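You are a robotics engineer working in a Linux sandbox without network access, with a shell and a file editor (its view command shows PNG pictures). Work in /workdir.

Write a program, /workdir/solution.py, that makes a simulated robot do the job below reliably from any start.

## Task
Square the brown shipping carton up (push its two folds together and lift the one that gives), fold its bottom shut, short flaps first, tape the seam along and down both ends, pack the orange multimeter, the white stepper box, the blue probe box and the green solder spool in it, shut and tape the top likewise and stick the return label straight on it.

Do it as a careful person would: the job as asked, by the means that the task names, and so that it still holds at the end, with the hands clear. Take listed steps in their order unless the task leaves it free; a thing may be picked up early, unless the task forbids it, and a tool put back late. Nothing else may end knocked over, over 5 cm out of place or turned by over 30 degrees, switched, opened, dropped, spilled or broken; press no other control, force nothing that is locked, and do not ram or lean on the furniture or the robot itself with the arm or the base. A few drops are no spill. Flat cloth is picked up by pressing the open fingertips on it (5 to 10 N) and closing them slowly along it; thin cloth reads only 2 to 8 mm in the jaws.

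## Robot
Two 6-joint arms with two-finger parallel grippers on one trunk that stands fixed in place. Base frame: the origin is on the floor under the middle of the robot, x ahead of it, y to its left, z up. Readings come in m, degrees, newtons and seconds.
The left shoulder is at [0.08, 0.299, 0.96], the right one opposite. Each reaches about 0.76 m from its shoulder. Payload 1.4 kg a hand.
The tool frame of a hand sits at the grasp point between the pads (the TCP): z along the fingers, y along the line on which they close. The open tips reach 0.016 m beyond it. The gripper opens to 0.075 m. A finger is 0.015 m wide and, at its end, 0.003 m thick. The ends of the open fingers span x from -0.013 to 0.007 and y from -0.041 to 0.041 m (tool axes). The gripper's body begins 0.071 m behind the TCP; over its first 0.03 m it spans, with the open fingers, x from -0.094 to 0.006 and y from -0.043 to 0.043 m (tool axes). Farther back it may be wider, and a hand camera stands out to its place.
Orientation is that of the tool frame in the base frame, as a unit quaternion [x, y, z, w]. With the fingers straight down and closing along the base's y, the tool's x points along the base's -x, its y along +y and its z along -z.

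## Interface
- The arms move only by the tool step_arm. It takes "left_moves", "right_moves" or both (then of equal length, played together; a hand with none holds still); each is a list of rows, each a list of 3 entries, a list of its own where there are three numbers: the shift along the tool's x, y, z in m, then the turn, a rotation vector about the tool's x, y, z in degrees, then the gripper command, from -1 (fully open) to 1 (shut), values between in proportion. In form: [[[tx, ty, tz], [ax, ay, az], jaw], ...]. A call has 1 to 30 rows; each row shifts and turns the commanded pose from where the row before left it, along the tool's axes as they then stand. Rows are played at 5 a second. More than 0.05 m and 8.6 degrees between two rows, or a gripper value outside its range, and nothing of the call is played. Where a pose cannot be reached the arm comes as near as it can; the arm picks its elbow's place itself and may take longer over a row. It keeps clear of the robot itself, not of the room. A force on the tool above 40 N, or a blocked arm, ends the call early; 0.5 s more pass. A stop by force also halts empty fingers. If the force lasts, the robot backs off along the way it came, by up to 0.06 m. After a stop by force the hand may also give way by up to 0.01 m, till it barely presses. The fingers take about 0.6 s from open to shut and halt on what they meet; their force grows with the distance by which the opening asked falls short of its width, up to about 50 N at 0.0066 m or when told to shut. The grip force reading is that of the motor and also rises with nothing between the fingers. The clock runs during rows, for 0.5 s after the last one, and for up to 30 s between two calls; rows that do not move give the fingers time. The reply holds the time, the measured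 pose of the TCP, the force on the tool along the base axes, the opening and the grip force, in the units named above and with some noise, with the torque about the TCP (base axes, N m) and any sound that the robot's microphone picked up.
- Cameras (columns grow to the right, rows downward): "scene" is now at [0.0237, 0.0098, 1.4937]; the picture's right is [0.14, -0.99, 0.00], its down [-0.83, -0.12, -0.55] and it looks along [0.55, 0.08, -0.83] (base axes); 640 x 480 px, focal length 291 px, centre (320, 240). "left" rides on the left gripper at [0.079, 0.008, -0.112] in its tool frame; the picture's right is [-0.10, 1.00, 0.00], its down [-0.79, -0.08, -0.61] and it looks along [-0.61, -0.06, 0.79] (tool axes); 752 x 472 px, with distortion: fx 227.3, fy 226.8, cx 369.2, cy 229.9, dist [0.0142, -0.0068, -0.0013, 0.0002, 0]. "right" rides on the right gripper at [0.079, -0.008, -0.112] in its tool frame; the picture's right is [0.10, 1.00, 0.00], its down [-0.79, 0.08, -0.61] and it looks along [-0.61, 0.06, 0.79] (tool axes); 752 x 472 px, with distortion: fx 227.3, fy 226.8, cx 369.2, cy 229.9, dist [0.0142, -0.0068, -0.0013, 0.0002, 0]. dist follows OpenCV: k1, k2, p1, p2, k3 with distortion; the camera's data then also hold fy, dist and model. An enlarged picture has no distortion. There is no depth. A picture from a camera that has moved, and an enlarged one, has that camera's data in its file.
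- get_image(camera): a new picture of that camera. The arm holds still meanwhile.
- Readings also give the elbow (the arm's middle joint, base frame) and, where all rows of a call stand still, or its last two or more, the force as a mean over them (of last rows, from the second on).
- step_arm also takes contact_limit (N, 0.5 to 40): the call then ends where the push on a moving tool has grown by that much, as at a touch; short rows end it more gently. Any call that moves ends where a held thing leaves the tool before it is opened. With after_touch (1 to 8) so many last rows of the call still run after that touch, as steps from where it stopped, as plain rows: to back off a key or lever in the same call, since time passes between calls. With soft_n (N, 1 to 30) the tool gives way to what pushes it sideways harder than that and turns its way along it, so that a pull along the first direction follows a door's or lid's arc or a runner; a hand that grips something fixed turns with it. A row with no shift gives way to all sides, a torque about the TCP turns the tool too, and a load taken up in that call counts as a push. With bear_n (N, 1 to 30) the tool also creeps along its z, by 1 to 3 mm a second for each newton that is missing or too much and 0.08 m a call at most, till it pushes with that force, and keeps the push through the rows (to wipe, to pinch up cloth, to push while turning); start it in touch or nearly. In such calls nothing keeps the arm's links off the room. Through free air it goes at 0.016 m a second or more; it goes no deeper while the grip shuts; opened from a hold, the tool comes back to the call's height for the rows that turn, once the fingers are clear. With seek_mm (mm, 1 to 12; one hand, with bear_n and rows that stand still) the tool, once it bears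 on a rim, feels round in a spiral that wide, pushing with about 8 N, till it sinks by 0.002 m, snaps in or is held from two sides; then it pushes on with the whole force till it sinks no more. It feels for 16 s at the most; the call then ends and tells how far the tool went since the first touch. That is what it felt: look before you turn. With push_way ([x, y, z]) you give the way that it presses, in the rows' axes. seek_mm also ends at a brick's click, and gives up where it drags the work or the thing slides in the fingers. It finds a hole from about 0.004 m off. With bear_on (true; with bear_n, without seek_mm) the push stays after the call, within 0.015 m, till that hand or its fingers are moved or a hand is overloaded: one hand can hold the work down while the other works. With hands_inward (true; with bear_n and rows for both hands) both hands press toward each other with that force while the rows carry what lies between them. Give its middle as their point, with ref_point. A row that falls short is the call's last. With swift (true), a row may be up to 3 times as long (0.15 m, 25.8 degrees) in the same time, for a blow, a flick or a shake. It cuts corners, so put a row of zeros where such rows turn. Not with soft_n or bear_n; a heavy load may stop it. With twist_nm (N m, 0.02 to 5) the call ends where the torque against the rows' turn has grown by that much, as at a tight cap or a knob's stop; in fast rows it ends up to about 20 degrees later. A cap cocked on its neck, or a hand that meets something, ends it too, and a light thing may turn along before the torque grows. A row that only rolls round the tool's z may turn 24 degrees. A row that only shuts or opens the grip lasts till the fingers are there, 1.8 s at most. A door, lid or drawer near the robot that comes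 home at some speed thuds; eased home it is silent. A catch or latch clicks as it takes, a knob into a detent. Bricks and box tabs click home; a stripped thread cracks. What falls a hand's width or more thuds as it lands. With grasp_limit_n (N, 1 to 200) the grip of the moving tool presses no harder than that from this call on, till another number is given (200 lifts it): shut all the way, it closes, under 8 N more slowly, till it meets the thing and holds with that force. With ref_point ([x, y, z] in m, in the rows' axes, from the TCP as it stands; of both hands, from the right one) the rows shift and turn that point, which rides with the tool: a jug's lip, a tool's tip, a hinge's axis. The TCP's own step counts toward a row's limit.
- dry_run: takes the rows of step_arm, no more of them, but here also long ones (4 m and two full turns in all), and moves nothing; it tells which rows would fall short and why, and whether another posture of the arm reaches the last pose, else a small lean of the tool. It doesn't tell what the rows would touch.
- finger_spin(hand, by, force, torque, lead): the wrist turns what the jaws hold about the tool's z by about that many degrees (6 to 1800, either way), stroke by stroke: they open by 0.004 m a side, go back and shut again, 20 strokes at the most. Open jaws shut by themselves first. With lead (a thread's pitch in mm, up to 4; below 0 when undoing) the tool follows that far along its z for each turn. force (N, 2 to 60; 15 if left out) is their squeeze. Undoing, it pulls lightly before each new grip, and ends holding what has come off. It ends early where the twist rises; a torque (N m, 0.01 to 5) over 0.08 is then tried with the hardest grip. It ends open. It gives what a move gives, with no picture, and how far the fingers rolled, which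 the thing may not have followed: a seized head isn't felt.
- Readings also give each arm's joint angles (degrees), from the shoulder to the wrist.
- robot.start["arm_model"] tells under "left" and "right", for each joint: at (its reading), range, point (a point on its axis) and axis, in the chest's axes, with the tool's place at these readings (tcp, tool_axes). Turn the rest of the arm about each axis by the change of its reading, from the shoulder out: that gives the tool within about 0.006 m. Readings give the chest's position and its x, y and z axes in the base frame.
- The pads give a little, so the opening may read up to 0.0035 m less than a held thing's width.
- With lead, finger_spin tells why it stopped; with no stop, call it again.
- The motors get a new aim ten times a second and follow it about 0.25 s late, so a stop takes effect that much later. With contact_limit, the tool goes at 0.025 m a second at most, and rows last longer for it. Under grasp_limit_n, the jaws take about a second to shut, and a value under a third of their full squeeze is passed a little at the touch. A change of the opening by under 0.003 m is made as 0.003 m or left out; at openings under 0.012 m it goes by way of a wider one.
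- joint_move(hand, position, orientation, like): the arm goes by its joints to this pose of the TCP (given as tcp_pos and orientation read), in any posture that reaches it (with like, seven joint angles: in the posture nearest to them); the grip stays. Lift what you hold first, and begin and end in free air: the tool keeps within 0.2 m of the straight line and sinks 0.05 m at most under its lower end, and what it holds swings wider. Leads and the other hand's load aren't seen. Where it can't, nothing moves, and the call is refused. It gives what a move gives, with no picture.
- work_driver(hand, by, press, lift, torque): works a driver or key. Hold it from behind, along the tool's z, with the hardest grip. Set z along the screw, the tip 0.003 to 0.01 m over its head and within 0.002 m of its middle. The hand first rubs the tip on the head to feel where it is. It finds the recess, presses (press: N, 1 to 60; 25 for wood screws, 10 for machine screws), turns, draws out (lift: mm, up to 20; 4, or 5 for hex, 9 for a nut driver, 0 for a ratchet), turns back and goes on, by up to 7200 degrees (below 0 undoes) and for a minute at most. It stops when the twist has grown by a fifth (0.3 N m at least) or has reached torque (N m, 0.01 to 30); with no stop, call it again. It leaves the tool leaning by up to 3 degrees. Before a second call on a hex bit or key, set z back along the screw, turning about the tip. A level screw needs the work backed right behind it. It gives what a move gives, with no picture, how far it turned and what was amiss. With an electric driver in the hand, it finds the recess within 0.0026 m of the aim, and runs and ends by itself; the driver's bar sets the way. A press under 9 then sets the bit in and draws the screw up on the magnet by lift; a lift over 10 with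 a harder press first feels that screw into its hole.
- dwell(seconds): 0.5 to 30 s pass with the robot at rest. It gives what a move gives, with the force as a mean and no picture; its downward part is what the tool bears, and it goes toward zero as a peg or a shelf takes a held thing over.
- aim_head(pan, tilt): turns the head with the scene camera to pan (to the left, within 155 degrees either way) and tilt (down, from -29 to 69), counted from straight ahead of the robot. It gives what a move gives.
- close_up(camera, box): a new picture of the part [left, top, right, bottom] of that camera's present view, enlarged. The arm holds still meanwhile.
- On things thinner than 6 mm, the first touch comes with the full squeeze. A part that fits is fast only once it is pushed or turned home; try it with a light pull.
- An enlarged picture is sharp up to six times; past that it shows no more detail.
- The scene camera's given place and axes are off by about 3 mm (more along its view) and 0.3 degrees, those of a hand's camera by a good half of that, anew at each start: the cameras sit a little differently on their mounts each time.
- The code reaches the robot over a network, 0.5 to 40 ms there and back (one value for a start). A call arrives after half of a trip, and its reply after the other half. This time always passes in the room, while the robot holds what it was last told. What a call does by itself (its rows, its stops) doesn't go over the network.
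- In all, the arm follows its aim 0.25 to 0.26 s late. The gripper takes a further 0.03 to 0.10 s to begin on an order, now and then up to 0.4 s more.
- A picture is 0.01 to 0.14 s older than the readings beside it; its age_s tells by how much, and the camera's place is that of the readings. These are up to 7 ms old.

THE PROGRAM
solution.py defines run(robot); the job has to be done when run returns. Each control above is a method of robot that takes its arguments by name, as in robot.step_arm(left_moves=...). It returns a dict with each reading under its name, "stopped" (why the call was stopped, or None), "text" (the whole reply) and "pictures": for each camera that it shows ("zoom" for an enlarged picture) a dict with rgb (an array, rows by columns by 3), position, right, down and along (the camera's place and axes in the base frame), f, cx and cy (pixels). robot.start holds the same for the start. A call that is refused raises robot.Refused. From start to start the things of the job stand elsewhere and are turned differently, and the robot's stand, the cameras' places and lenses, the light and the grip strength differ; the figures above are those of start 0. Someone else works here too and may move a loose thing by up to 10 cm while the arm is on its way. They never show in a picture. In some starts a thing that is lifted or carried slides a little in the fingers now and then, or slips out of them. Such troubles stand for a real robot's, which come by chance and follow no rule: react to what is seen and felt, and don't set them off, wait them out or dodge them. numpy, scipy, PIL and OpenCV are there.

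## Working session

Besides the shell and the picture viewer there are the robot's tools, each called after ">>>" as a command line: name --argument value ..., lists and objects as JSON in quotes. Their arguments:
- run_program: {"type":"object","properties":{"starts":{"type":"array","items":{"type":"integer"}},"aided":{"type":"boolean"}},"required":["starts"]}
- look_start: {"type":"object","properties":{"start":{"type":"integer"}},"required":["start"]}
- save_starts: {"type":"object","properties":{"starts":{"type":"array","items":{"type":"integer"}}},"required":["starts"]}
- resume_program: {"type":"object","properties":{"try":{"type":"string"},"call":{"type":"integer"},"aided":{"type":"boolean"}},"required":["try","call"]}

Start 0 reads:
t: 0.0
left_tcp_pos: [0.311, 0.29, 0.9542]
left_orientation: [0.003, 1.0, 0.005, 0.01]
left_wrist_force: [0.0, 0.7, -1.0]
left_ft_torque: [0.01, 0.01, -0.01]
left_width: 0.075
left_finger_force: 0.1
left_joint angles: [2.4, 4.3, 0.0, 105.8, 68.8, 90.6, 2.0]
left_elbow: [0.0999, 0.2979, 1.223]
right_tcp_pos: [0.2692, -0.0366, 0.9545]
right_orientation: [-0.008, 1.0, 0.012, 0.0]
right_wrist_force: [-0.8, -0.4, 0.3]
right_ft_torque: [0.03, 0.01, 0.02]
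right_width: 0.075
right_finger_force: 0.2
right_joint angles: [45.8, 19.9, 0.0, 87.0, 72.2, 89.0, 44.9]
right_elbow: [0.1369, -0.221, 1.2079]
chest position: [0.0001, -0.0001, 0.9599]
chest axes: [[1.0, 0.0004, 0.0], [-0.0004, 1.0, 0.0], [0.0, 0.0, 1.0]]
head pan, tilt: [8.0, 56.6]
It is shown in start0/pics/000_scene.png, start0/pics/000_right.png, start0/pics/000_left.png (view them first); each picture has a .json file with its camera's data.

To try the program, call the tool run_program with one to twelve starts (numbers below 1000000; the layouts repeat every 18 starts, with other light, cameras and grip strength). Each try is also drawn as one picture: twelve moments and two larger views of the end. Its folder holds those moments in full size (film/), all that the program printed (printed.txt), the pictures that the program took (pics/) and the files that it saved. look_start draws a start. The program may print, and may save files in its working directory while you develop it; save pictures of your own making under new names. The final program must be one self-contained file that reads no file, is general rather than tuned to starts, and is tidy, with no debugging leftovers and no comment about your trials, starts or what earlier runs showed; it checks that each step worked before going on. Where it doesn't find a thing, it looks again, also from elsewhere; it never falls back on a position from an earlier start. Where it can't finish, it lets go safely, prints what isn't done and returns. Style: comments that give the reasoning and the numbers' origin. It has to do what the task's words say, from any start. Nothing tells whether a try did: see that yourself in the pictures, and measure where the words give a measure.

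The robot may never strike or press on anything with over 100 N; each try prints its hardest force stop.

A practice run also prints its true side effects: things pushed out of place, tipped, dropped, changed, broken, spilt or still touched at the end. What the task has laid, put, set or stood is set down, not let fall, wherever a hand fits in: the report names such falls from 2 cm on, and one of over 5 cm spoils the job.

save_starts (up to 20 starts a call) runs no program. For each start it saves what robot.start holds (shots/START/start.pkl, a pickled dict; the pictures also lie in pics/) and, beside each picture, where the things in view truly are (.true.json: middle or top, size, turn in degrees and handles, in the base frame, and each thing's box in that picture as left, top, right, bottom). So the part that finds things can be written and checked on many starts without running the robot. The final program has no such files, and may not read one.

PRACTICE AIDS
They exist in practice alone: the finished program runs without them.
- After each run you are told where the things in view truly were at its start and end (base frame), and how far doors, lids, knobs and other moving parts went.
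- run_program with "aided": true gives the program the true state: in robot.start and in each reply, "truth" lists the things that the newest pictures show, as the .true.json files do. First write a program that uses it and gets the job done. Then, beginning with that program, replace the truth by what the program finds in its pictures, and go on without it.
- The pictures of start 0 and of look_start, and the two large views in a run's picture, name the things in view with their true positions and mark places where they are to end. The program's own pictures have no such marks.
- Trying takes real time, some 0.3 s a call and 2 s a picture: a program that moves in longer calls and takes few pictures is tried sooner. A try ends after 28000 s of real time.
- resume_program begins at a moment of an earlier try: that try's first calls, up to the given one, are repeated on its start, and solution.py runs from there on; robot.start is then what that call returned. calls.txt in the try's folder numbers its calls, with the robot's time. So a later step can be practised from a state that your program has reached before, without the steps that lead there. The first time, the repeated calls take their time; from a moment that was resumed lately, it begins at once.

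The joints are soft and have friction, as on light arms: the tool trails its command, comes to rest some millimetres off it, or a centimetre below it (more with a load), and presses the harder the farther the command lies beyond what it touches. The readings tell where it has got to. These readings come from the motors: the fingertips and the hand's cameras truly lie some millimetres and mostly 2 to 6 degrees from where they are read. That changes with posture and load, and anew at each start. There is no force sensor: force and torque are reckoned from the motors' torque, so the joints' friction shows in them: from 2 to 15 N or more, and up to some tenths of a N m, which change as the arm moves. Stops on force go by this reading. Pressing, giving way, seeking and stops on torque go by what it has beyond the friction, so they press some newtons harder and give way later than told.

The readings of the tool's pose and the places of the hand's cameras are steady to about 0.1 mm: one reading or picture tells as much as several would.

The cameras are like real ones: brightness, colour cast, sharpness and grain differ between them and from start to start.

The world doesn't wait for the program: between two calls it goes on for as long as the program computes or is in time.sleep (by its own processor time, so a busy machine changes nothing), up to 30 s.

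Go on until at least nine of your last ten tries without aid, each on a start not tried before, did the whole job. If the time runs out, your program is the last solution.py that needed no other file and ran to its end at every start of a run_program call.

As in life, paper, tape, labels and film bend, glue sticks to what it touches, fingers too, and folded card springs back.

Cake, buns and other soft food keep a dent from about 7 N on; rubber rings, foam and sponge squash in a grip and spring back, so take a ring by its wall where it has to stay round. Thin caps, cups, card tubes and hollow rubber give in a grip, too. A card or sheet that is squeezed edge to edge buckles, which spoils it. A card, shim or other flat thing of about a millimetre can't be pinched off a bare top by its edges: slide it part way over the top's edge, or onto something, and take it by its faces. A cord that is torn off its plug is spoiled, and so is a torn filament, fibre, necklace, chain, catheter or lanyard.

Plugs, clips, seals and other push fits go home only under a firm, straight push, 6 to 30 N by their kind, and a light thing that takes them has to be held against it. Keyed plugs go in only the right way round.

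```bash
cd /workdir; ls -laR . | head -50; nproc; free -g; python3 -c "import cv2, scipy, numpy; print(cv2.__version__, scipy.__version__, numpy.__version__)"; python3 --version
```

```text
.:
total 16
drwxr-xr-x  4 agent agent 4096 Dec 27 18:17 .
drwxr-xr-x 22 root  root  4096 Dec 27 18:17 ..
drwxr-xr-x  2 agent agent 4096 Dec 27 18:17 pics
drwxr-xr-x  3 agent agent 4096 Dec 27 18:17 start0

./pics:
total 8
drwxr-xr-x 2 agent agent 4096 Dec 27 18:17 .
drwxr-xr-x 4 agent agent 4096 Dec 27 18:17 ..

./start0:
total 12
drwxr-xr-x 3 agent agent 4096 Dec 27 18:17 .
drwxr-xr-x 4 agent agent 4096 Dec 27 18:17 ..
drwxr-xr-x 2 agent agent 4096 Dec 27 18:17 pics

./start0/pics:
total 1384
drwxr-xr-x 2 agent agent   4096 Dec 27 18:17 .
drwxr-xr-x 3 agent agent   4096 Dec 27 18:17 ..
-rw-r--r-- 1 agent agent    276 Jan  1  1970 000_left.json
-rw-r--r-- 1 agent agent 528334 Jan  1  1970 000_left.png
-rw-r--r-- 1 agent agent    278 Jan  1  1970 000_right.json
-rw-r--r-- 1 agent agent 458633 Jan  1  1970 000_right.png
-rw-r--r-- 1 agent agent    198 Jan  1  1970 000_scene.json
-rw-r--r-- 1 agent agent 409590 Jan  1  1970 000_scene.png
2
               total        used        free      shared  buff/cache   available
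Mem:               3           0           3           0           0           3
Swap:              0           0           0
4.12.0 1.16.1 2.3.5
Python 3.13.15
```

View /workdir/start0/pics/000_scene.png

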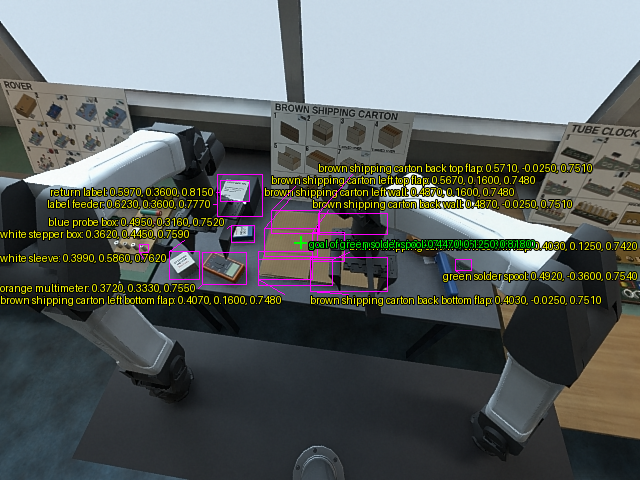

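View /workdir/start0/pics/000_right.png

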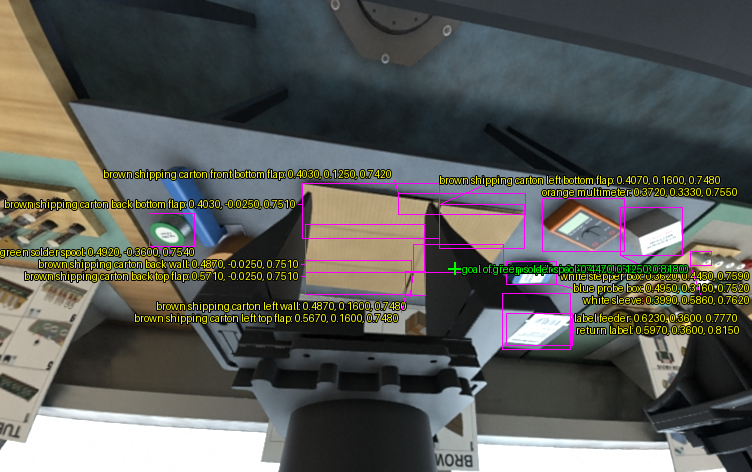

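View /workdir/start0/pics/000_left.png

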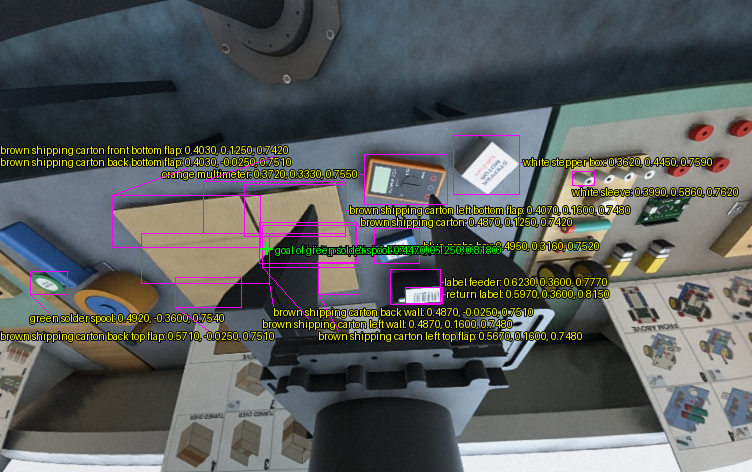

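>>> save_starts --starts '[0,1,2,3,4,5,6,7,8,9,10,11,12,13,14,15,16,17]'

```text
shots/0: start.pkl, pics/000_scene.true.json, pics/000_right.true.json, pics/000_left.true.json
shots/1: start.pkl, pics/000_scene.true.json, pics/000_right.true.json, pics/000_left.true.json
shots/2: start.pkl, pics/000_scene.true.json, pics/000_right.true.json, pics/000_left.true.json
shots/3: start.pkl, pics/000_scene.true.json, pics/000_right.true.json, pics/000_left.true.json
shots/4: start.pkl, pics/000_scene.true.json, pics/000_right.true.json, pics/000_left.true.json
shots/5: start.pkl, pics/000_scene.true.json, pics/000_right.true.json, pics/000_left.true.json
shots/6: start.pkl, pics/000_scene.true.json, pics/000_right.true.json, pics/000_left.true.json
shots/7: start.pkl, pics/000_scene.true.json, pics/000_right.true.json, pics/000_left.true.json
shots/8: start.pkl, pics/000_scene.true.json, pics/000_right.true.json, pics/000_left.true.json
shots/9: start.pkl, pics/000_scene.true.json, pics/000_right.true.json, pics/000_left.true.json
shots/10: start.pkl, pics/000_scene.true.json, pics/000_right.true.json, pics/000_left.true.json
shots/11: start.pkl, pics/000_scene.true.json, pics/000_right.true.json, pics/000_left.true.json
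shots/12: start.pkl, pics/000_scene.true.json, pics/000_right.true.json, pics/000_left.true.json
shots/13: start.pkl, pics/000_scene.true.json, pics/000_right.true.json, pics/000_left.true.json
shots/14: start.pkl, pics/000_scene.true.json, pics/000_right.true.json, pics/000_left.true.json
shots/15: start.pkl, pics/000_scene.true.json, pics/000_right.true.json, pics/000_left.true.json
shots/16: start.pkl, pics/000_scene.true.json, pics/000_right.true.json, pics/000_left.true.json
shots/17: start.pkl, pics/000_scene.true.json, pics/000_right.true.json, pics/000_left.true.json
```

```bash
cd /workdir; cat start0/pics/*.json; ls shots shots/0 shots/0/*
```

```text
{"position": [0.2296, 0.2977, 1.0654], "right": [0.1015, 0.9947, 0.0115], "down": [0.7752, -0.0863, 0.6257], "along": [0.6235, -0.0546, -0.78], "f": 227.3, "cx": 369.2, "cy": 229.9, "fy": 226.8, "dist": [0.0142, -0.0068, -0.0013, 0.0002, 0], "model": "radial", "age_s": 0.123}{"position": [0.1909, -0.0481, 1.0662], "right": [-0.1143, 0.9932, 0.0233], "down": [0.7864, 0.0762, 0.6131], "along": [0.6071, 0.0884, -0.7897], "f": 227.3, "cx": 369.2, "cy": 229.9, "fy": 226.8, "dist": [0.0142, -0.0068, -0.0013, 0.0002, 0], "model": "radial", "age_s": 0.122}{"position": [0.0237, 0.0098, 1.4937], "right": [0.1393, -0.9903, 0.0], "down": [-0.8267, -0.1163, -0.5505], "along": [0.5451, 0.0767, -0.8348], "f": 290.6, "cx": 320.0, "cy": 240.0, "age_s": 0.111}shots/0/start.pkl

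shots:
0
1
10
11
12
13
14
15
16
17
2
3
4
5
6
7
8
9

shots/0:
pics
start.pkl

shots/0/pics:
000_left.json
000_left.png
000_left.true.json
000_right.json
000_right.png
000_right.true.json
000_scene.json
000_scene.png
000_scene.true.json
```

```bash
cd /workdir; python3 -c "
import json,pickle
for c in ['scene','left','right']:
    d=json.load(open(f'shots/0/pics/000_{c}.true.json'))
    print(c,type(d))
    if c=='scene':
        for t in (d if isinstance(d,list) else d.items()): print(t)
    else:
        print([t.get('name') for t in d] if isinstance(d,list) else list(d.keys()))
s=pickle.load(open('shots/0/start.pkl','rb'))
for k,v in s.items():
    if k!='pictures': print(k,':',v)
print({k:(v if k!='rgb' else v.shape) for k,v in s['pictures']['left'].items()})
"
```

```text
scene <class 'dict'>
('time_s', 0.0)
('things', [{'name': 'brown shipping carton', 'centre': [0.487, 0.125, 0.742], 'size': [0.22, 0.091, 0.004], 'yaw': -90.0, 'tilt': 0, 'foot_top_z': [0.74, 0.743]}, {'name': 'orange multimeter', 'centre': [0.372, 0.333, 0.755], 'size': [0.056, 0.11, 0.031], 'yaw': 164.0, 'tilt': 0, 'foot_top_z': [0.74, 0.771], 'box': [202, 252, 246, 284]}, {'name': 'brown shipping carton inside', 'top': [0.447, 0.125, 0.818], 'size': [0.208, 0.138], 'yaw': -90.0}, {'name': 'white stepper box', 'centre': [0.362, 0.445, 0.759], 'size': [0.052, 0.052, 0.038], 'yaw': -40.0, 'tilt': 0, 'foot_top_z': [0.74, 0.778], 'box': [169, 251, 199, 279]}, {'name': 'blue probe box', 'centre': [0.495, 0.316, 0.752], 'size': [0.04, 0.07, 0.024], 'yaw': -167.0, 'tilt': 0, 'foot_top_z': [0.74, 0.764], 'box': [231, 225, 254, 242]}, {'name': 'green solder spool', 'centre': [0.492, -0.36, 0.754], 'size': [0.052, 0.052, 0.028], 'yaw': -75.0, 'tilt': 0, 'foot_top_z': [0.74, 0.768], 'box': [455, 259, 471, 270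]}, {'name': 'return label', 'centre': [0.597, 0.36, 0.815], 'size': [0.076, 0.114, 0.0], 'yaw': -90.0, 'tilt': 0, 'foot_top_z': [0.814, 0.816], 'box': [220, 180, 249, 201]}, {'name': 'brown shipping carton back bottom flap', 'centre': [0.403, -0.025, 0.751], 'handles': [[0.373, -0.06, 0.751]], 'moves': 'turns', 'axis': [0.0, -1.0, 0.0], 'pivot': [0.441, -0.025, 0.751], 'now': 0.0, 'shut_open': [90.0, 0.0], 'box': [310, 257, 387, 291]}, {'name': 'brown shipping carton left bottom flap', 'centre': [0.407, 0.16, 0.748], 'handles': [[0.377, 0.136, 0.749]], 'moves': 'turns', 'axis': [0.0, -1.0, 0.03], 'pivot': [0.445, 0.16, 0.748], 'now': 0.0, 'shut_open': [90.0, 0.0], 'box': [258, 251, 312, 279]}, {'name': 'brown shipping carton front bottom flap', 'centre': [0.403, 0.125, 0.742], 'handles': [[0.373, 0.161, 0.742]], 'moves': 'turns', 'axis': [0.0, 1.0, 0.0], 'pivot': [0.441, 0.125, 0.742], 'now': 0.0, 'shut_open': [90.0, 0.0], 'box': [258, 259, 332, 285]}, {'name': 'brown shipping carton back wall', 'centre': [0.487, -0.025, 0.751], 'moves': 'turns', 'axis': [-1.0, 0.0, 0.0], 'pivot': [0.487, -0.135, 0.749], 'now': 178.0, 'shut_open': [90.0, 0.0], 'box': [312, 232, 344, 261]}, {'name': 'brown shipping carton left wall', 'centre': [0.487, 0.16, 0.748], 'moves': 'turns', 'axis': [-1.0, 0.0, 0.0], 'pivot': [0.487, 0.085, 0.749], 'now': 2.0, 'shut_open': [90.0, 0.0], 'box': [264, 228, 317, 256]}, {'name': 'brown shipping carton left top flap', 'centre': [0.567, 0.16, 0.748], 'handles': [[0.597, 0.16, 0.748]], 'moves': 'turns', 'axis': [0.0, 1.0, -0.03], 'pivot': [0.529, 0.16, 0.748], 'now': 0.0, 'shut_open': [90.0, 0.0], 'box': [271, 210, 319, 233]}, {'name': 'brown shipping carton back top flap', 'centre': [0.571, -0.025, 0.751], 'handles': [[0.601, -0.025, 0.751]], 'moves': 'turns',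 'axis': [0.0, 1.0, 0.0], 'pivot': [0.533, -0.025, 0.751], 'now': 0.0, 'shut_open': [90.0, 0.0], 'box': [318, 213, 387, 234]}, {'name': 'white sleeve', 'centre': [0.399, 0.586, 0.762], 'size': [0.012, 0.012, 0.024], 'yaw': 90.0, 'tilt': 0, 'foot_top_z': [0.75, 0.774], 'box': [139, 244, 148, 252]}, {'name': 'label feeder', 'centre': [0.623, 0.36, 0.777], 'size': [0.12, 0.118, 0.075], 'yaw': -90.0, 'tilt': 0, 'foot_top_z': [0.74, 0.815], 'box': [217, 174, 262, 216]}])
left <class 'dict'>
['time_s', 'things']
right <class 'dict'>
['time_s', 'things']
stopped : None
text : t: 0.0
left_tcp_pos: [0.311, 0.29, 0.9542]
left_orientation: [0.003, 1.0, 0.005, 0.01]
left_wrist_force: [0.0, 0.7, -1.0]
left_ft_torque: [0.01, 0.01, -0.01]
left_width: 0.075
left_finger_force: 0.1
left_joint angles: [2.4, 4.3, 0.0, 105.8, 68.8, 90.6, 2.0]
left_elbow: [0.0999, 0.2979, 1.223]
right_tcp_pos: [0.2692, -0.0366, 0.9545]
right_orientation: [-0.008, 1.0, 0.012, 0.0]
right_wrist_force: [-0.8, -0.4, 0.3]
right_ft_torque: [0.03, 0.01, 0.02]
right_width: 0.075
right_finger_force: 0.2
right_joint angles: [45.8, 19.9, 0.0, 87.0, 72.2, 89.0, 44.9]
right_elbow: [0.1369, -0.221, 1.2079]
chest position: [0.0001, -0.0001, 0.9599]
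chest axes: [[1.0, 0.0004, 0.0], [-0.0004, 1.0, 0.0], [0.0, 0.0, 1.0]]
head pan, tilt: [8.0, 56.6]
t : 0.0
left_tcp_pos : [0.311, 0.29, 0.9542]
left_orientation : [0.003, 1.0, 0.005, 0.01]
left_wrist_force : [0.0, 0.7, -1.0]
left_ft_torque : [0.01, 0.01, -0.01]
left_width : 0.075
left_finger_force : 0.1
left_joint angles : [2.4, 4.3, 0.0, 105.8, 68.8, 90.6, 2.0]
left_elbow : [0.0999, 0.2979, 1.223]
right_tcp_pos : [0.2692, -0.0366, 0.9545]
right_orientation : [-0.008, 1.0, 0.012, 0.0]
right_wrist_force : [-0.8, -0.4, 0.3]
right_ft_torque : [0.03, 0.01, 0.02]
right_width : 0.075
right_finger_force : 0.2
right_joint angles : [45.8, 19.9, 0.0, 87.0, 72.2, 89.0, 44.9]
right_elbow : [0.1369, -0.221, 1.2079]
chest position : [0.0001, -0.0001, 0.9599]
chest axes : [[1.0, 0.0004, 0.0], [-0.0004, 1.0, 0.0], [0.0, 0.0, 1.0]]
head pan, tilt : [8.0, 56.6]
arm_model : {'left': {'at': [2.39, 4.34, 0.0, 105.75, 68.79, 90.62, 2.05], 'range': [[-148.0, 173.0], [-88.0, 118.0], [0.0, 0.0], [2.0, 175.0], [-88.0, 88.0], [2.0, 178.0], [-118.0, 118.0]], 'point': [[0.06, 0.3, -0.0409], [0.08, 0.2991, 0.0], [0.08, 0.2991, 0.0], [0.1, 0.2983, 0.2632], [0.3504, 0.2879, 0.2354], [0.3913, 0.2862, 0.1622], [0.3526, 0.2882, 0.1261]], 'axis': [[0.0, 0.0, -1.0], [0.0417, 0.9991, 0.0], [0.0, 0.0, 0.0], [0.0417, 0.9991, 0.0], [0.0417, 0.9991, 0.0], [0.9989, -0.0417, 0.0193], [-0.0198, -0.01, 0.9998]], 'slides': [False, False, False, False, False, False, False], 'tcp': [0.3112, 0.2898, -0.0057], 'tool_axes': [[-0.9998, 0.006, -0.0197], [0.0058, 0.9999, 0.0101], [0.0198, 0.01, -0.9998]]}, 'right': {'at': [45.76, 19.89, 0.0, 86.96, 72.18, 89.05, 44.89], 'range': [[-148.0, 173.0], [-88.0, 118.0], [0.0, 0.0], [2.0, 175.0], [-88.0, 88.0], [2.0, 178.0], [-118.0, 118.0]], 'point': [[0.06, -0.3, -0.0409], [0.0739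, -0.2857, 0.0], [0.0739, -0.2857, 0.0], [0.1366, -0.2213, 0.2483], [0.3123, -0.0409, 0.2347], [0.3408, -0.0117, 0.1613], [0.3132, -0.0391, 0.1254]], 'axis': [[0.0, 0.0, 1.0], [-0.7164, 0.6976, 0.0], [0.0, 0.0, 0.0], [-0.7164, 0.6976, 0.0], [-0.7164, 0.6976, 0.0], [-0.6975, -0.7163, -0.0169], [-0.0001, 0.0237, -0.9997]], 'slides': [False, False, False, False, False, False, False], 'tcp': [0.2692, -0.0367, -0.0056], 'tool_axes': [[-0.9999, -0.0153, -0.0003], [-0.0153, 0.9996, 0.0237], [-0.0001, 0.0237, -0.9997]]}}
{'position': array([0.2296, 0.2977, 1.0654]), 'right': array([0.1015, 0.9947, 0.0115]), 'down': array([ 0.7752, -0.0863,  0.6257]), 'along': array([ 0.6235, -0.0546, -0.78  ]), 'f': 227.3, 'cx': 369.2, 'cy': 229.9, 'fy': 226.8, 'dist': array([ 0.0142, -0.0068, -0.0013,  0.0002,  0.    ]), 'model': 'radial', 'age_s': 0.123, 'rgb': (472, 752, 3)}
```

```bash
cd /workdir; python3 -c "
import cv2,numpy as np
ims=[cv2.imread(f'shots/{i}/pics/000_scene.png')[90:350,110:560] for i in range(18)]
ims=[cv2.putText(im.copy(),str(i),(5,20),0,0.7,(0,255,255),2) for i,im in enumerate(ims)]
rows=[np.hstack(ims[i*3:i*3+3]) for i in range(6)]
cv2.imwrite('pics/all_scene.png',np.vstack(rows))
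"
```

```text
(no output)
```

View /workdir/pics/all_scene.png

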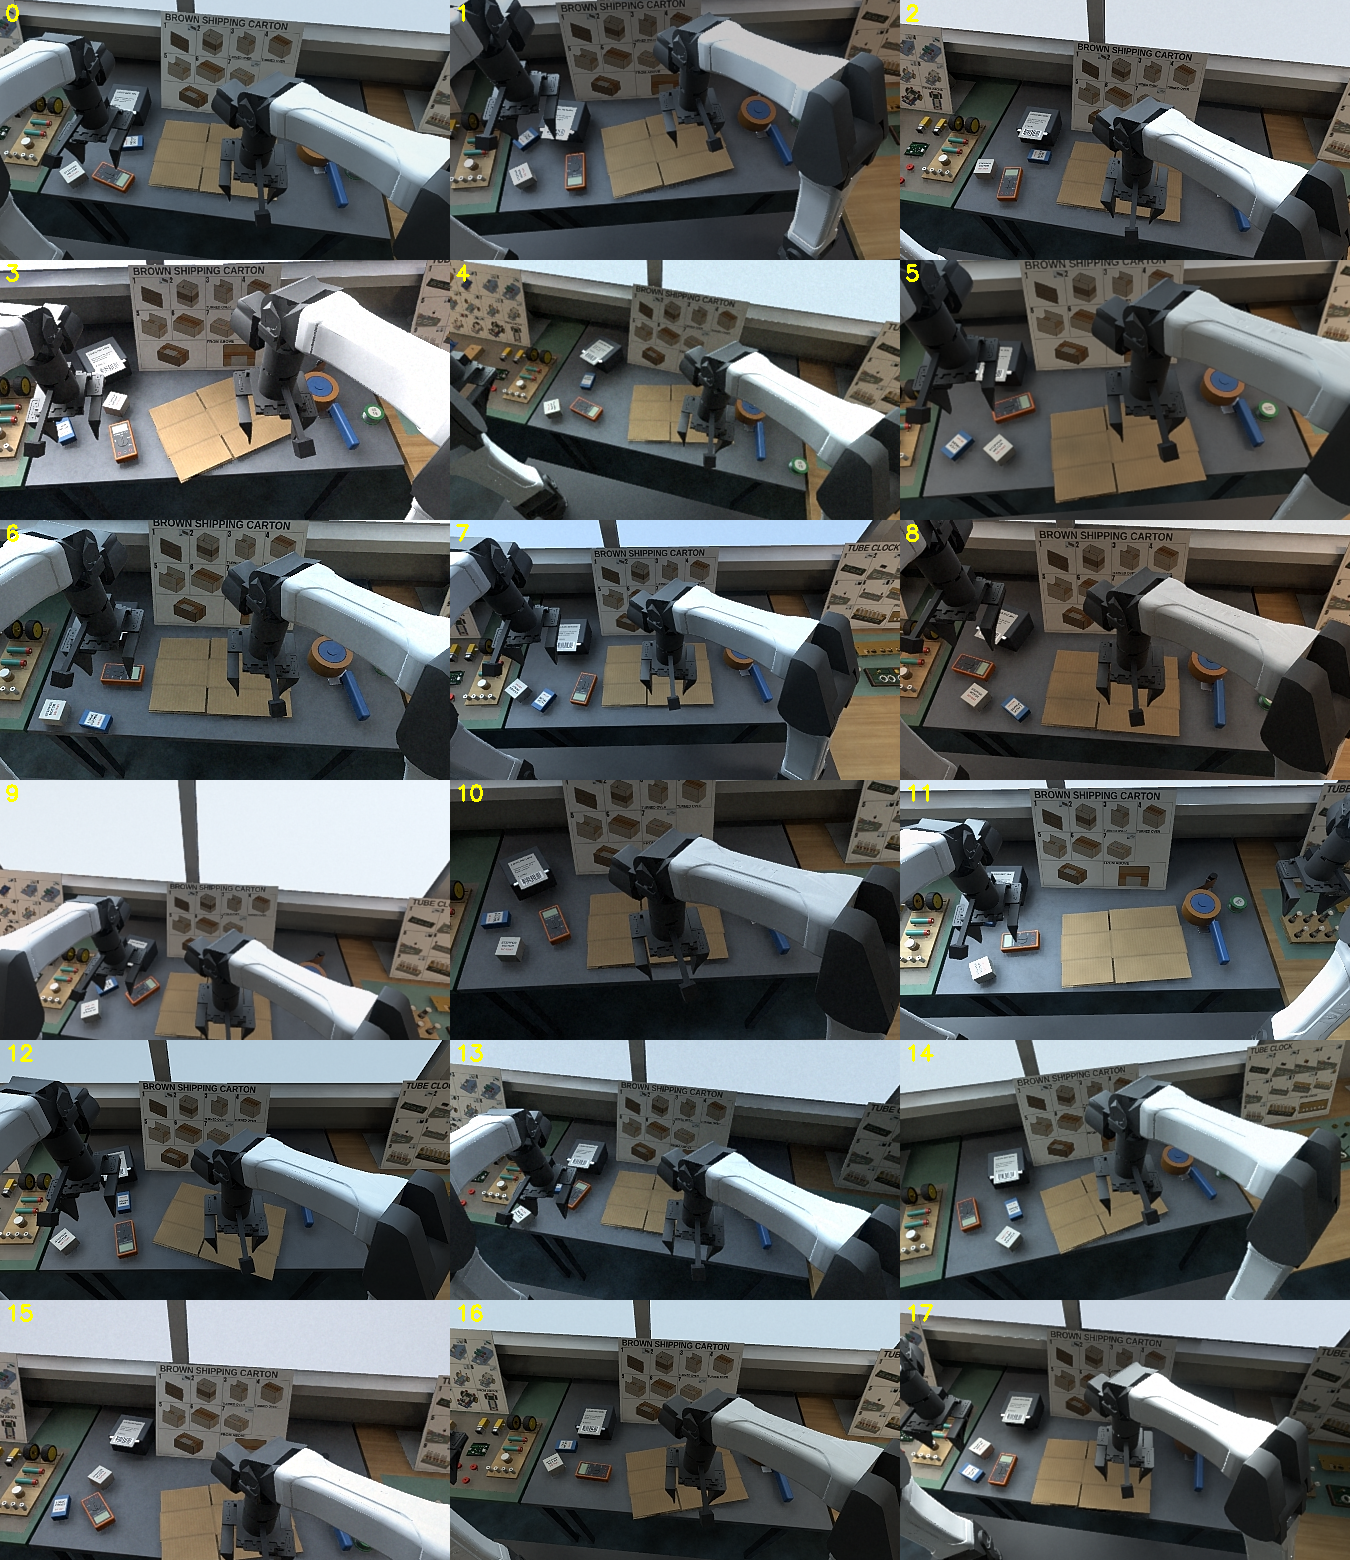

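```bash
cd /workdir; cat > truthtab.py <<'E'
import json,pickle,sys
for i in range(18):
    T={}
    for c in ['scene','left','right']:
        for t in json.load(open(f'shots/{i}/pics/000_{c}.true.json'))['things']: T[t['name']]=t
    s=pickle.load(open(f'shots/{i}/start.pkl','rb'))
    o=f"{i:2d} "
    for n,a in [('brown shipping carton','C'),('orange multimeter','M'),('white stepper box','S'),('blue probe box','P'),('green solder spool','G'),('return label','L')]:
        if n in T: t=T[n]; o+=f"{a}({t['centre'][0]:.3f},{t['centre'][1]:.3f},{t['yaw']:.0f}) "
    print(o, T['brown shipping carton']['size'],T['brown shipping carton']['foot_top_z'], s['chest position'][2], round(s['pictures']['scene']['f']))
    if i in(11,3): print([ (k,v.get('centre'),v.get('size'),v.get('yaw'),v.get('handles')) for k,v in T.items() if 'carton' not in k and k not in ('orange multimeter','white stepper box','blue probe box','green solder spool','return label')])
E
python3 truthtab.py
cat > solution.py <<'E'
import numpy as np, cv2
def run(robot):
    r=robot.joint_move(hand='right',position=[0.30,-0.52,1.02],orientation=[0,1,0,0])
    r=robot.joint_move(hand='left',position=[0.30,0.52,1.02],orientation=[0,1,0,0])
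    print(r['text'])
    r=robot.aim_head(pan=0,tilt=52)
    r=robot.get_image(camera='scene')
    for t in r.get('truth',[]): print(t)
    robot.close_up(camera='scene',box=[240,120,400,240])
    robot.close_up(camera='scene',box=[370,200,510,320])
    robot.close_up(camera='scene',box=[150,180,290,320])
    robot.close_up(camera='scene',box=[230,200,410,340])
    r=robot.get_image(camera='right')
    r=robot.get_image(camera='left')
E
```

```text
 0 C(0.487,0.125,-90) M(0.372,0.333,164) S(0.362,0.445,-40) P(0.495,0.316,-167) G(0.492,-0.360,-75) L(0.597,0.360,-90)  [0.22, 0.091, 0.004] [0.74, 0.743] 0.9599 291
 1 C(0.403,0.024,-80) M(0.353,0.219,94) S(0.348,0.369,26) P(0.476,0.380,-136) G(0.486,-0.500,-4) L(0.490,0.260,-101)  [0.22, 0.091, 0.004] [0.74, 0.743] 0.9601 271
 2 C(0.487,0.125,-90) M(0.402,0.387,-80) S(0.437,0.481,-81) P(0.517,0.331,-179) G(0.492,-0.360,-75) L(0.597,0.360,-90)  [0.22, 0.091, 0.004] [0.74, 0.743] 0.9599 278
 3 C(0.488,-0.007,-68) M(0.455,0.197,-74) S(0.573,0.225,-19) P(0.497,0.356,-65) G(0.500,-0.490,175) L(0.692,0.257,-61)  [0.22, 0.091, 0.004] [0.74, 0.743] 0.9601 321
[('white sleeve', [0.449, 0.512, 0.762], [0.012, 0.012, 0.024], 90.0, None)]
 4 C(0.468,0.128,-78) M(0.406,0.390,167) S(0.376,0.506,-147) P(0.531,0.438,-86) G(0.371,-0.353,-171) L(0.637,0.429,-111)  [0.22, 0.091, 0.004] [0.74, 0.743] 0.9602 239
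 5 C(0.340,0.013,-86) M(0.475,0.228,-163) S(0.349,0.250,-44) P(0.374,0.361,50) G(0.411,-0.458,-84) L(0.584,0.270,-96)  [0.22, 0.091, 0.004] [0.74, 0.743] 0.96 314Traceback (most recent call last):
  File "/workdir/truthtab.py", line 10, in <module>
    print(o, T['brown shipping carton']['size'],T['brown shipping carton']['foot_top_z'], s['chest position'][2], round(s['pictures']['scene']['f']))
             ~^^^^^^^^^^^^^^^^^^^^^^^^^
KeyError: 'brown shipping carton'
```

>>> run_program --starts '[0]' --aided true

```text
start 0: the program ran to its end; ended at 4 s after 10 calls; force stops 0; side effects: none; picture: runs/002_start0/film.png
truly, at the start (base frame, m): brown shipping carton middle [0.487, 0.125, 0.742], turned -90.0 degrees; orange multimeter middle [0.372, 0.333, 0.755], turned 164.0 degrees; brown shipping carton inside top [0.447, 0.125, 0.818], turned -90.0 degrees; white stepper box middle [0.362, 0.445, 0.759], turned -40.0 degrees; blue probe box middle [0.495, 0.316, 0.752], turned -167.0 degrees; green solder spool middle [0.492, -0.36, 0.754], turned -75.0 degrees; return label middle [0.597, 0.36, 0.815], turned -90.0 degrees; brown shipping carton back bottom flap middle [0.403, -0.025, 0.751], turned to 0.0 degrees (shut 90.0, open 0.0); brown shipping carton left bottom flap middle [0.407, 0.16, 0.748], turned to 0.0 degrees (shut 90.0, open 0.0); brown shipping carton front bottom flap middle [0.403, 0.125, 0.742], turned to 0.0 degrees (shut 90.0, open 0.0); brown shipping carton back wall middle [0.487, -0.025, 0.751], turned to 178.0 degrees (shut 90.0, open 0.0); brown shipping carton left wall middle [0.487, 0.16, 0.748], turned to 2.0 degrees (shut 90.0, open 0.0); brown shipping carton left top flap middle [0.567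, 0.16, 0.748], turned to 0.0 degrees (shut 90.0, open 0.0); brown shipping carton back top flap middle [0.571, -0.025, 0.751], turned to 0.0 degrees (shut 90.0, open 0.0); white sleeve middle [0.399, 0.586, 0.762], turned 90.0 degrees; label feeder middle [0.623, 0.36, 0.777], turned -90.0 degrees
truly, at the end (base frame, m): brown shipping carton middle [0.487, 0.125, 0.742], turned -90.0 degrees; orange multimeter middle [0.372, 0.333, 0.755], turned 164.0 degrees; brown shipping carton inside top [0.447, 0.125, 0.818], turned -90.0 degrees; white stepper box middle [0.362, 0.445, 0.759], turned -40.0 degrees; blue probe box middle [0.495, 0.316, 0.752], turned -167.0 degrees; green solder spool middle [0.492, -0.36, 0.754], turned -75.0 degrees; return label middle [0.597, 0.36, 0.815], turned -90.0 degrees; white sleeve middle [0.399, 0.586, 0.762], turned 90.0 degrees; digit tube middle [0.457, -0.519, 0.778], turned -82.0 degrees; digit tube middle [0.457, -0.565, 0.778], turned -104.0 degrees; white sleeve middle [0.399, 0.612, 0.762], turned 90.0 degrees; digit tube middle [0.457, -0.611, 0.778], turned -65.0 degrees; white sleeve middle [0.399, 0.638, 0.762], turned 90.0 degrees; ball castor middle [0.444, 0.625, 0.765], turned -90.0 degrees; white sleeve middle [0.399, 0.664, 0.762], turned 90.0 degrees; digit tube middle [0.509, -0.519, 0.778], turned -95.0 degrees
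truly, parts that move: brown shipping carton back bottom flap turns from 90 (shut) to 0 (open) degrees: 0 at the start, 0 to 0 on the way, 0 at the end; brown shipping carton left bottom flap turns from 90 (shut) to 0 (open) degrees: 0 at the start, 0 to 0 on the way, 0 at the end; brown shipping carton front bottom flap turns from 90 (shut) to 0 (open) degrees: 0 at the start, 0 to 0 on the way, 0 at the end; brown shipping carton back wall turns from 90 (shut) to 0 (open) degrees: 178 at the start, 178 to 178 on the way, 178 at the end; brown shipping carton left wall turns from 90 (shut) to 0 (open) degrees: 2 at the start, 2 to 2 on the way, 2 at the end; brown shipping carton left top flap turns from 90 (shut) to 0 (open) degrees: 0 at the start, 0 to 0 on the way, 0 at the end; brown shipping carton back top flap turns from 90 (shut) to 0 (open) degrees: 0 at the start, 0 to 0 on the way, 0 at the end
7.8, 20.3, 0.0, 72.9, 86.7, 90.2, -37.1]
right_elbow: [0.1479, -0.3681, 1.208]
chest position: [0.0001, -0.0001, 0.9599]
chest axes: [[1.0, 0.0001, 0.0], [-0.0001, 1.0, 0.0001], [0.0, -0.0001, 1.0]]
head pan, tilt: [8.0, 56.6]
{'name': 'brown shipping carton', 'centre': [0.487, 0.125, 0.742], 'size': [0.22, 0.091, 0.004], 'yaw': -90.0, 'tilt': 0, 'foot_top_z': [0.74, 0.743]}
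{'name': 'orange multimeter', 'centre': [0.372, 0.333, 0.755], 'size': [0.056, 0.11, 0.031], 'yaw': 164.0, 'tilt': 0, 'foot_top_z': [0.74, 0.771]}
{'name': 'brown shipping carton inside', 'top': [0.447, 0.125, 0.818], 'size': [0.208, 0.138], 'yaw': -90.0}
{'name': 'white stepper box', 'centre': [0.362, 0.445, 0.759], 'size': [0.052, 0.052, 0.038], 'yaw': -40.0, 'tilt': 0, 'foot_top_z': [0.74, 0.778]}
{'name': 'blue probe box', 'centre': [0.495, 0.316, 0.752], 'size': [0.04, 0.07, 0.024], 'yaw': -167.0, 'tilt': 0, 'foot_top_z': [0.74, 0.764]}
{'name': 'green solder spool', 'centre': [0.492, -0.36, 0.754], 'size': [0.052, 0.052, 0.028], 'yaw': -75.0, 'tilt': 0, 'foot_top_z': [0.74, 0.768]}
{'name': 'return label', 'centre': [0.597, 0.36, 0.815], 'size': [0.076, 0.114, 0.0], 'yaw': -90.0, 'tilt': 0, 'foot_top_z': [0.814, 0.816]}
{'name': 'white sleeve', 'centre': [0.399, 0.586, 0.762], 'size': [0.012, 0.012, 0.024], 'yaw': 90.0, 'tilt': 0, 'foot_top_z': [0.75, 0.774]}
{'name': 'digit tube', 'centre': [0.457, -0.519, 0.778], 'size': [0.019, 0.019, 0.067], 'yaw': -82.0, 'tilt': 0, 'foot_top_z': [0.745, 0.812]}
{'name': 'digit tube', 'centre': [0.457, -0.565, 0.778], 'size': [0.019, 0.019, 0.067], 'yaw': -104.0, 'tilt': 0, 'foot_top_z': [0.745, 0.812]}
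{'name': 'white sleeve', 'centre': [0.399, 0.612, 0.762], 'size': [0.012, 0.012, 0.024], 'yaw': 90.0, 'tilt': 0, 'foot_top_z': [0.75, 0.774]}
{'name': 'digit tube', 'centre': [0.457, -0.611, 0.778], 'size': [0.019, 0.019, 0.067], 'yaw': -65.0, 'tilt': 0, 'foot_top_z': [0.745, 0.812]}
{'name': 'white sleeve', 'centre': [0.399, 0.638, 0.762], 'size': [0.012, 0.012, 0.024], 'yaw': 90.0, 'tilt': 0, 'foot_top_z': [0.75, 0.774]}
{'name': 'ball castor', 'centre': [0.444, 0.625, 0.765], 'size': [0.026, 0.026, 0.027], 'yaw': -90.0, 'tilt': 0, 'foot_top_z': [0.751, 0.778]}
{'name': 'white sleeve', 'centre': [0.399, 0.664, 0.762], 'size': [0.012, 0.012, 0.024], 'yaw': 90.0, 'tilt': 0, 'foot_top_z': [0.75, 0.774]}
{'name': 'digit tube', 'centre': [0.509, -0.519, 0.778], 'size': [0.019, 0.019, 0.067], 'yaw': -95.0, 'tilt': 0, 'foot_top_z': [0.745, 0.812]}
```

```bash
cd /workdir; ls -R runs/002_start0; cat runs/002_start0/calls.txt; sed -i "s/print(o, T.*/print(o, round(s['pictures']['scene']['f']), s['head pan, tilt'], s['right_tcp_pos'][:2])/" truthtab.py; python3 truthtab.py | grep -v '^\['
```

```text
runs/002_start0:
calls.txt
film
film.png
pics
printed.txt
solution.py

runs/002_start0/film:
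00_0s.png
01_0s.png
02_0s.png
03_4s.png
04_4s.png
05_4s.png
06_4s.png
07_4s.png
08_4s.png
09_4s.png
10_4s.png
11_4s.png

runs/002_start0/pics:
000_left.json
000_left.png
000_right.json
000_right.png
000_scene.json
000_scene.png
004_scene.json
004_scene.png
005_zoom.json
005_zoom.png
006_zoom.json
006_zoom.png
007_zoom.json
007_zoom.png
008_zoom.json
008_zoom.png
009_right.json
009_right.png
010_left.json
010_left.png
1 1.7 s joint_move
2 2.9 s joint_move
3 4.0 s aim_head
4 4.0 s get_image
5 4.0 s close_up
6 4.1 s close_up
7 4.1 s close_up
8 4.1 s close_up
9 4.2 s get_image
10 4.2 s get_image
 0 C(0.487,0.125,-90) M(0.372,0.333,164) S(0.362,0.445,-40) P(0.495,0.316,-167) G(0.492,-0.360,-75) L(0.597,0.360,-90)  291 [8.0, 56.6] [0.2692, -0.0366]
 1 C(0.403,0.024,-80) M(0.353,0.219,94) S(0.348,0.369,26) P(0.476,0.380,-136) G(0.486,-0.500,-4) L(0.490,0.260,-101)  271 [-4.5, 61.9] [0.3181, -0.0971]
 2 C(0.487,0.125,-90) M(0.402,0.387,-80) S(0.437,0.481,-81) P(0.517,0.331,-179) G(0.492,-0.360,-75) L(0.597,0.360,-90)  278 [9.4, 52.8] [0.2696, 0.0126]
 3 C(0.488,-0.007,-68) M(0.455,0.197,-74) S(0.573,0.225,-19) P(0.497,0.356,-65) G(0.500,-0.490,175) L(0.692,0.257,-61)  321 [-3.6, 55.0] [0.3046, -0.1313]
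 4 C(0.468,0.128,-78) M(0.406,0.390,167) S(0.376,0.506,-147) P(0.531,0.438,-86) G(0.371,-0.353,-171) L(0.637,0.429,-111)  239 [13.9, 58.0] [0.2698, -0.0197]
 5 C(0.340,0.013,-86) M(0.475,0.228,-163) S(0.349,0.250,-44) P(0.374,0.361,50) G(0.411,-0.458,-84) L(0.584,0.270,-96)  314 [-4.9, 59.9] [0.258, -0.0795]
 6 M(0.468,0.266,180) S(0.345,0.412,-2) P(0.330,0.307,-10) G(0.534,-0.452,135) L(0.597,0.310,-90)  319 [3.1, 57.6] [0.3252, -0.0754]
 7 C(0.437,0.075,-90) M(0.376,0.244,78) S(0.372,0.457,54) P(0.339,0.369,60) G(0.449,-0.453,-12) L(0.547,0.310,-90)  244 [-0.9, 59.9] [0.2699, -0.0196]
 8 C(0.397,0.103,-91) M(0.434,0.440,166) S(0.338,0.399,-118) P(0.316,0.287,146) G(0.390,-0.402,-159) L(0.546,0.382,-109)  293 [4.3, 59.5] [0.2698, -0.0041]
 9 C(0.466,0.131,-87) M(0.481,0.316,-129) S(0.380,0.458,117) P(0.481,0.451,-137) G(0.480,-0.396,-18) L(0.604,0.393,-100)  245 [7.9, 43.2] [0.2713, 0.0162]
10 C(0.515,0.057,-89) M(0.525,0.256,-66) S(0.449,0.359,-94) P(0.550,0.421,-175) G(0.468,-0.459,-151) L(0.671,0.334,-60)  322 [-2.7, 57.2] [0.2687, -0.0353]
11 C(0.391,0.030,-87) M(0.405,0.261,5) S(0.314,0.353,26) P(0.488,0.386,-7) G(0.528,-0.418,-54) L(0.568,0.334,-91)  277 [-1.1, 60.7] [0.3709, -0.4565]
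12 M(0.391,0.245,106) S(0.380,0.420,-37) P(0.523,0.275,102) G(0.546,-0.433,-4) L(0.630,0.311,-73)  272 [-0.2, 53.7] [0.27, -0.0516]
13 M(0.509,0.400,-106) S(0.391,0.542,62) P(0.542,0.482,95) G(0.542,-0.310,-75) L(0.647,0.410,-90)  256 [10.0, 52.8] [0.2688, -0.0106]
14 C(0.487,-0.029,-80) M(0.541,0.323,102) S(0.422,0.196,138) P(0.529,0.183,104) G(0.523,-0.553,-2) L(0.657,0.189,-89)  266 [-12.9, 54.5] [0.3071, -0.1274]
15 C(0.463,0.083,-77) M(0.463,0.374,133) S(0.575,0.403,-24) P(0.464,0.484,-74) G(0.451,-0.361,-99) L(0.724,0.352,-96)  306 [6.1, 46.9] [0.2686, -0.0499]
16 C(0.426,0.045,-75) M(0.426,0.270,-3) S(0.437,0.407,-50) P(0.519,0.393,3) G(0.546,-0.408,-83) L(0.592,0.302,-90)  254 [5.1, 55.3] [0.2683, -0.0379]
17 C(0.374,0.185,-87) M(0.343,0.406,-92) S(0.407,0.505,-20) P(0.318,0.504,161) G(0.494,-0.331,20) L(0.550,0.410,-88)  251 [8.2, 58.6] [0.2693, 0.0211]
```

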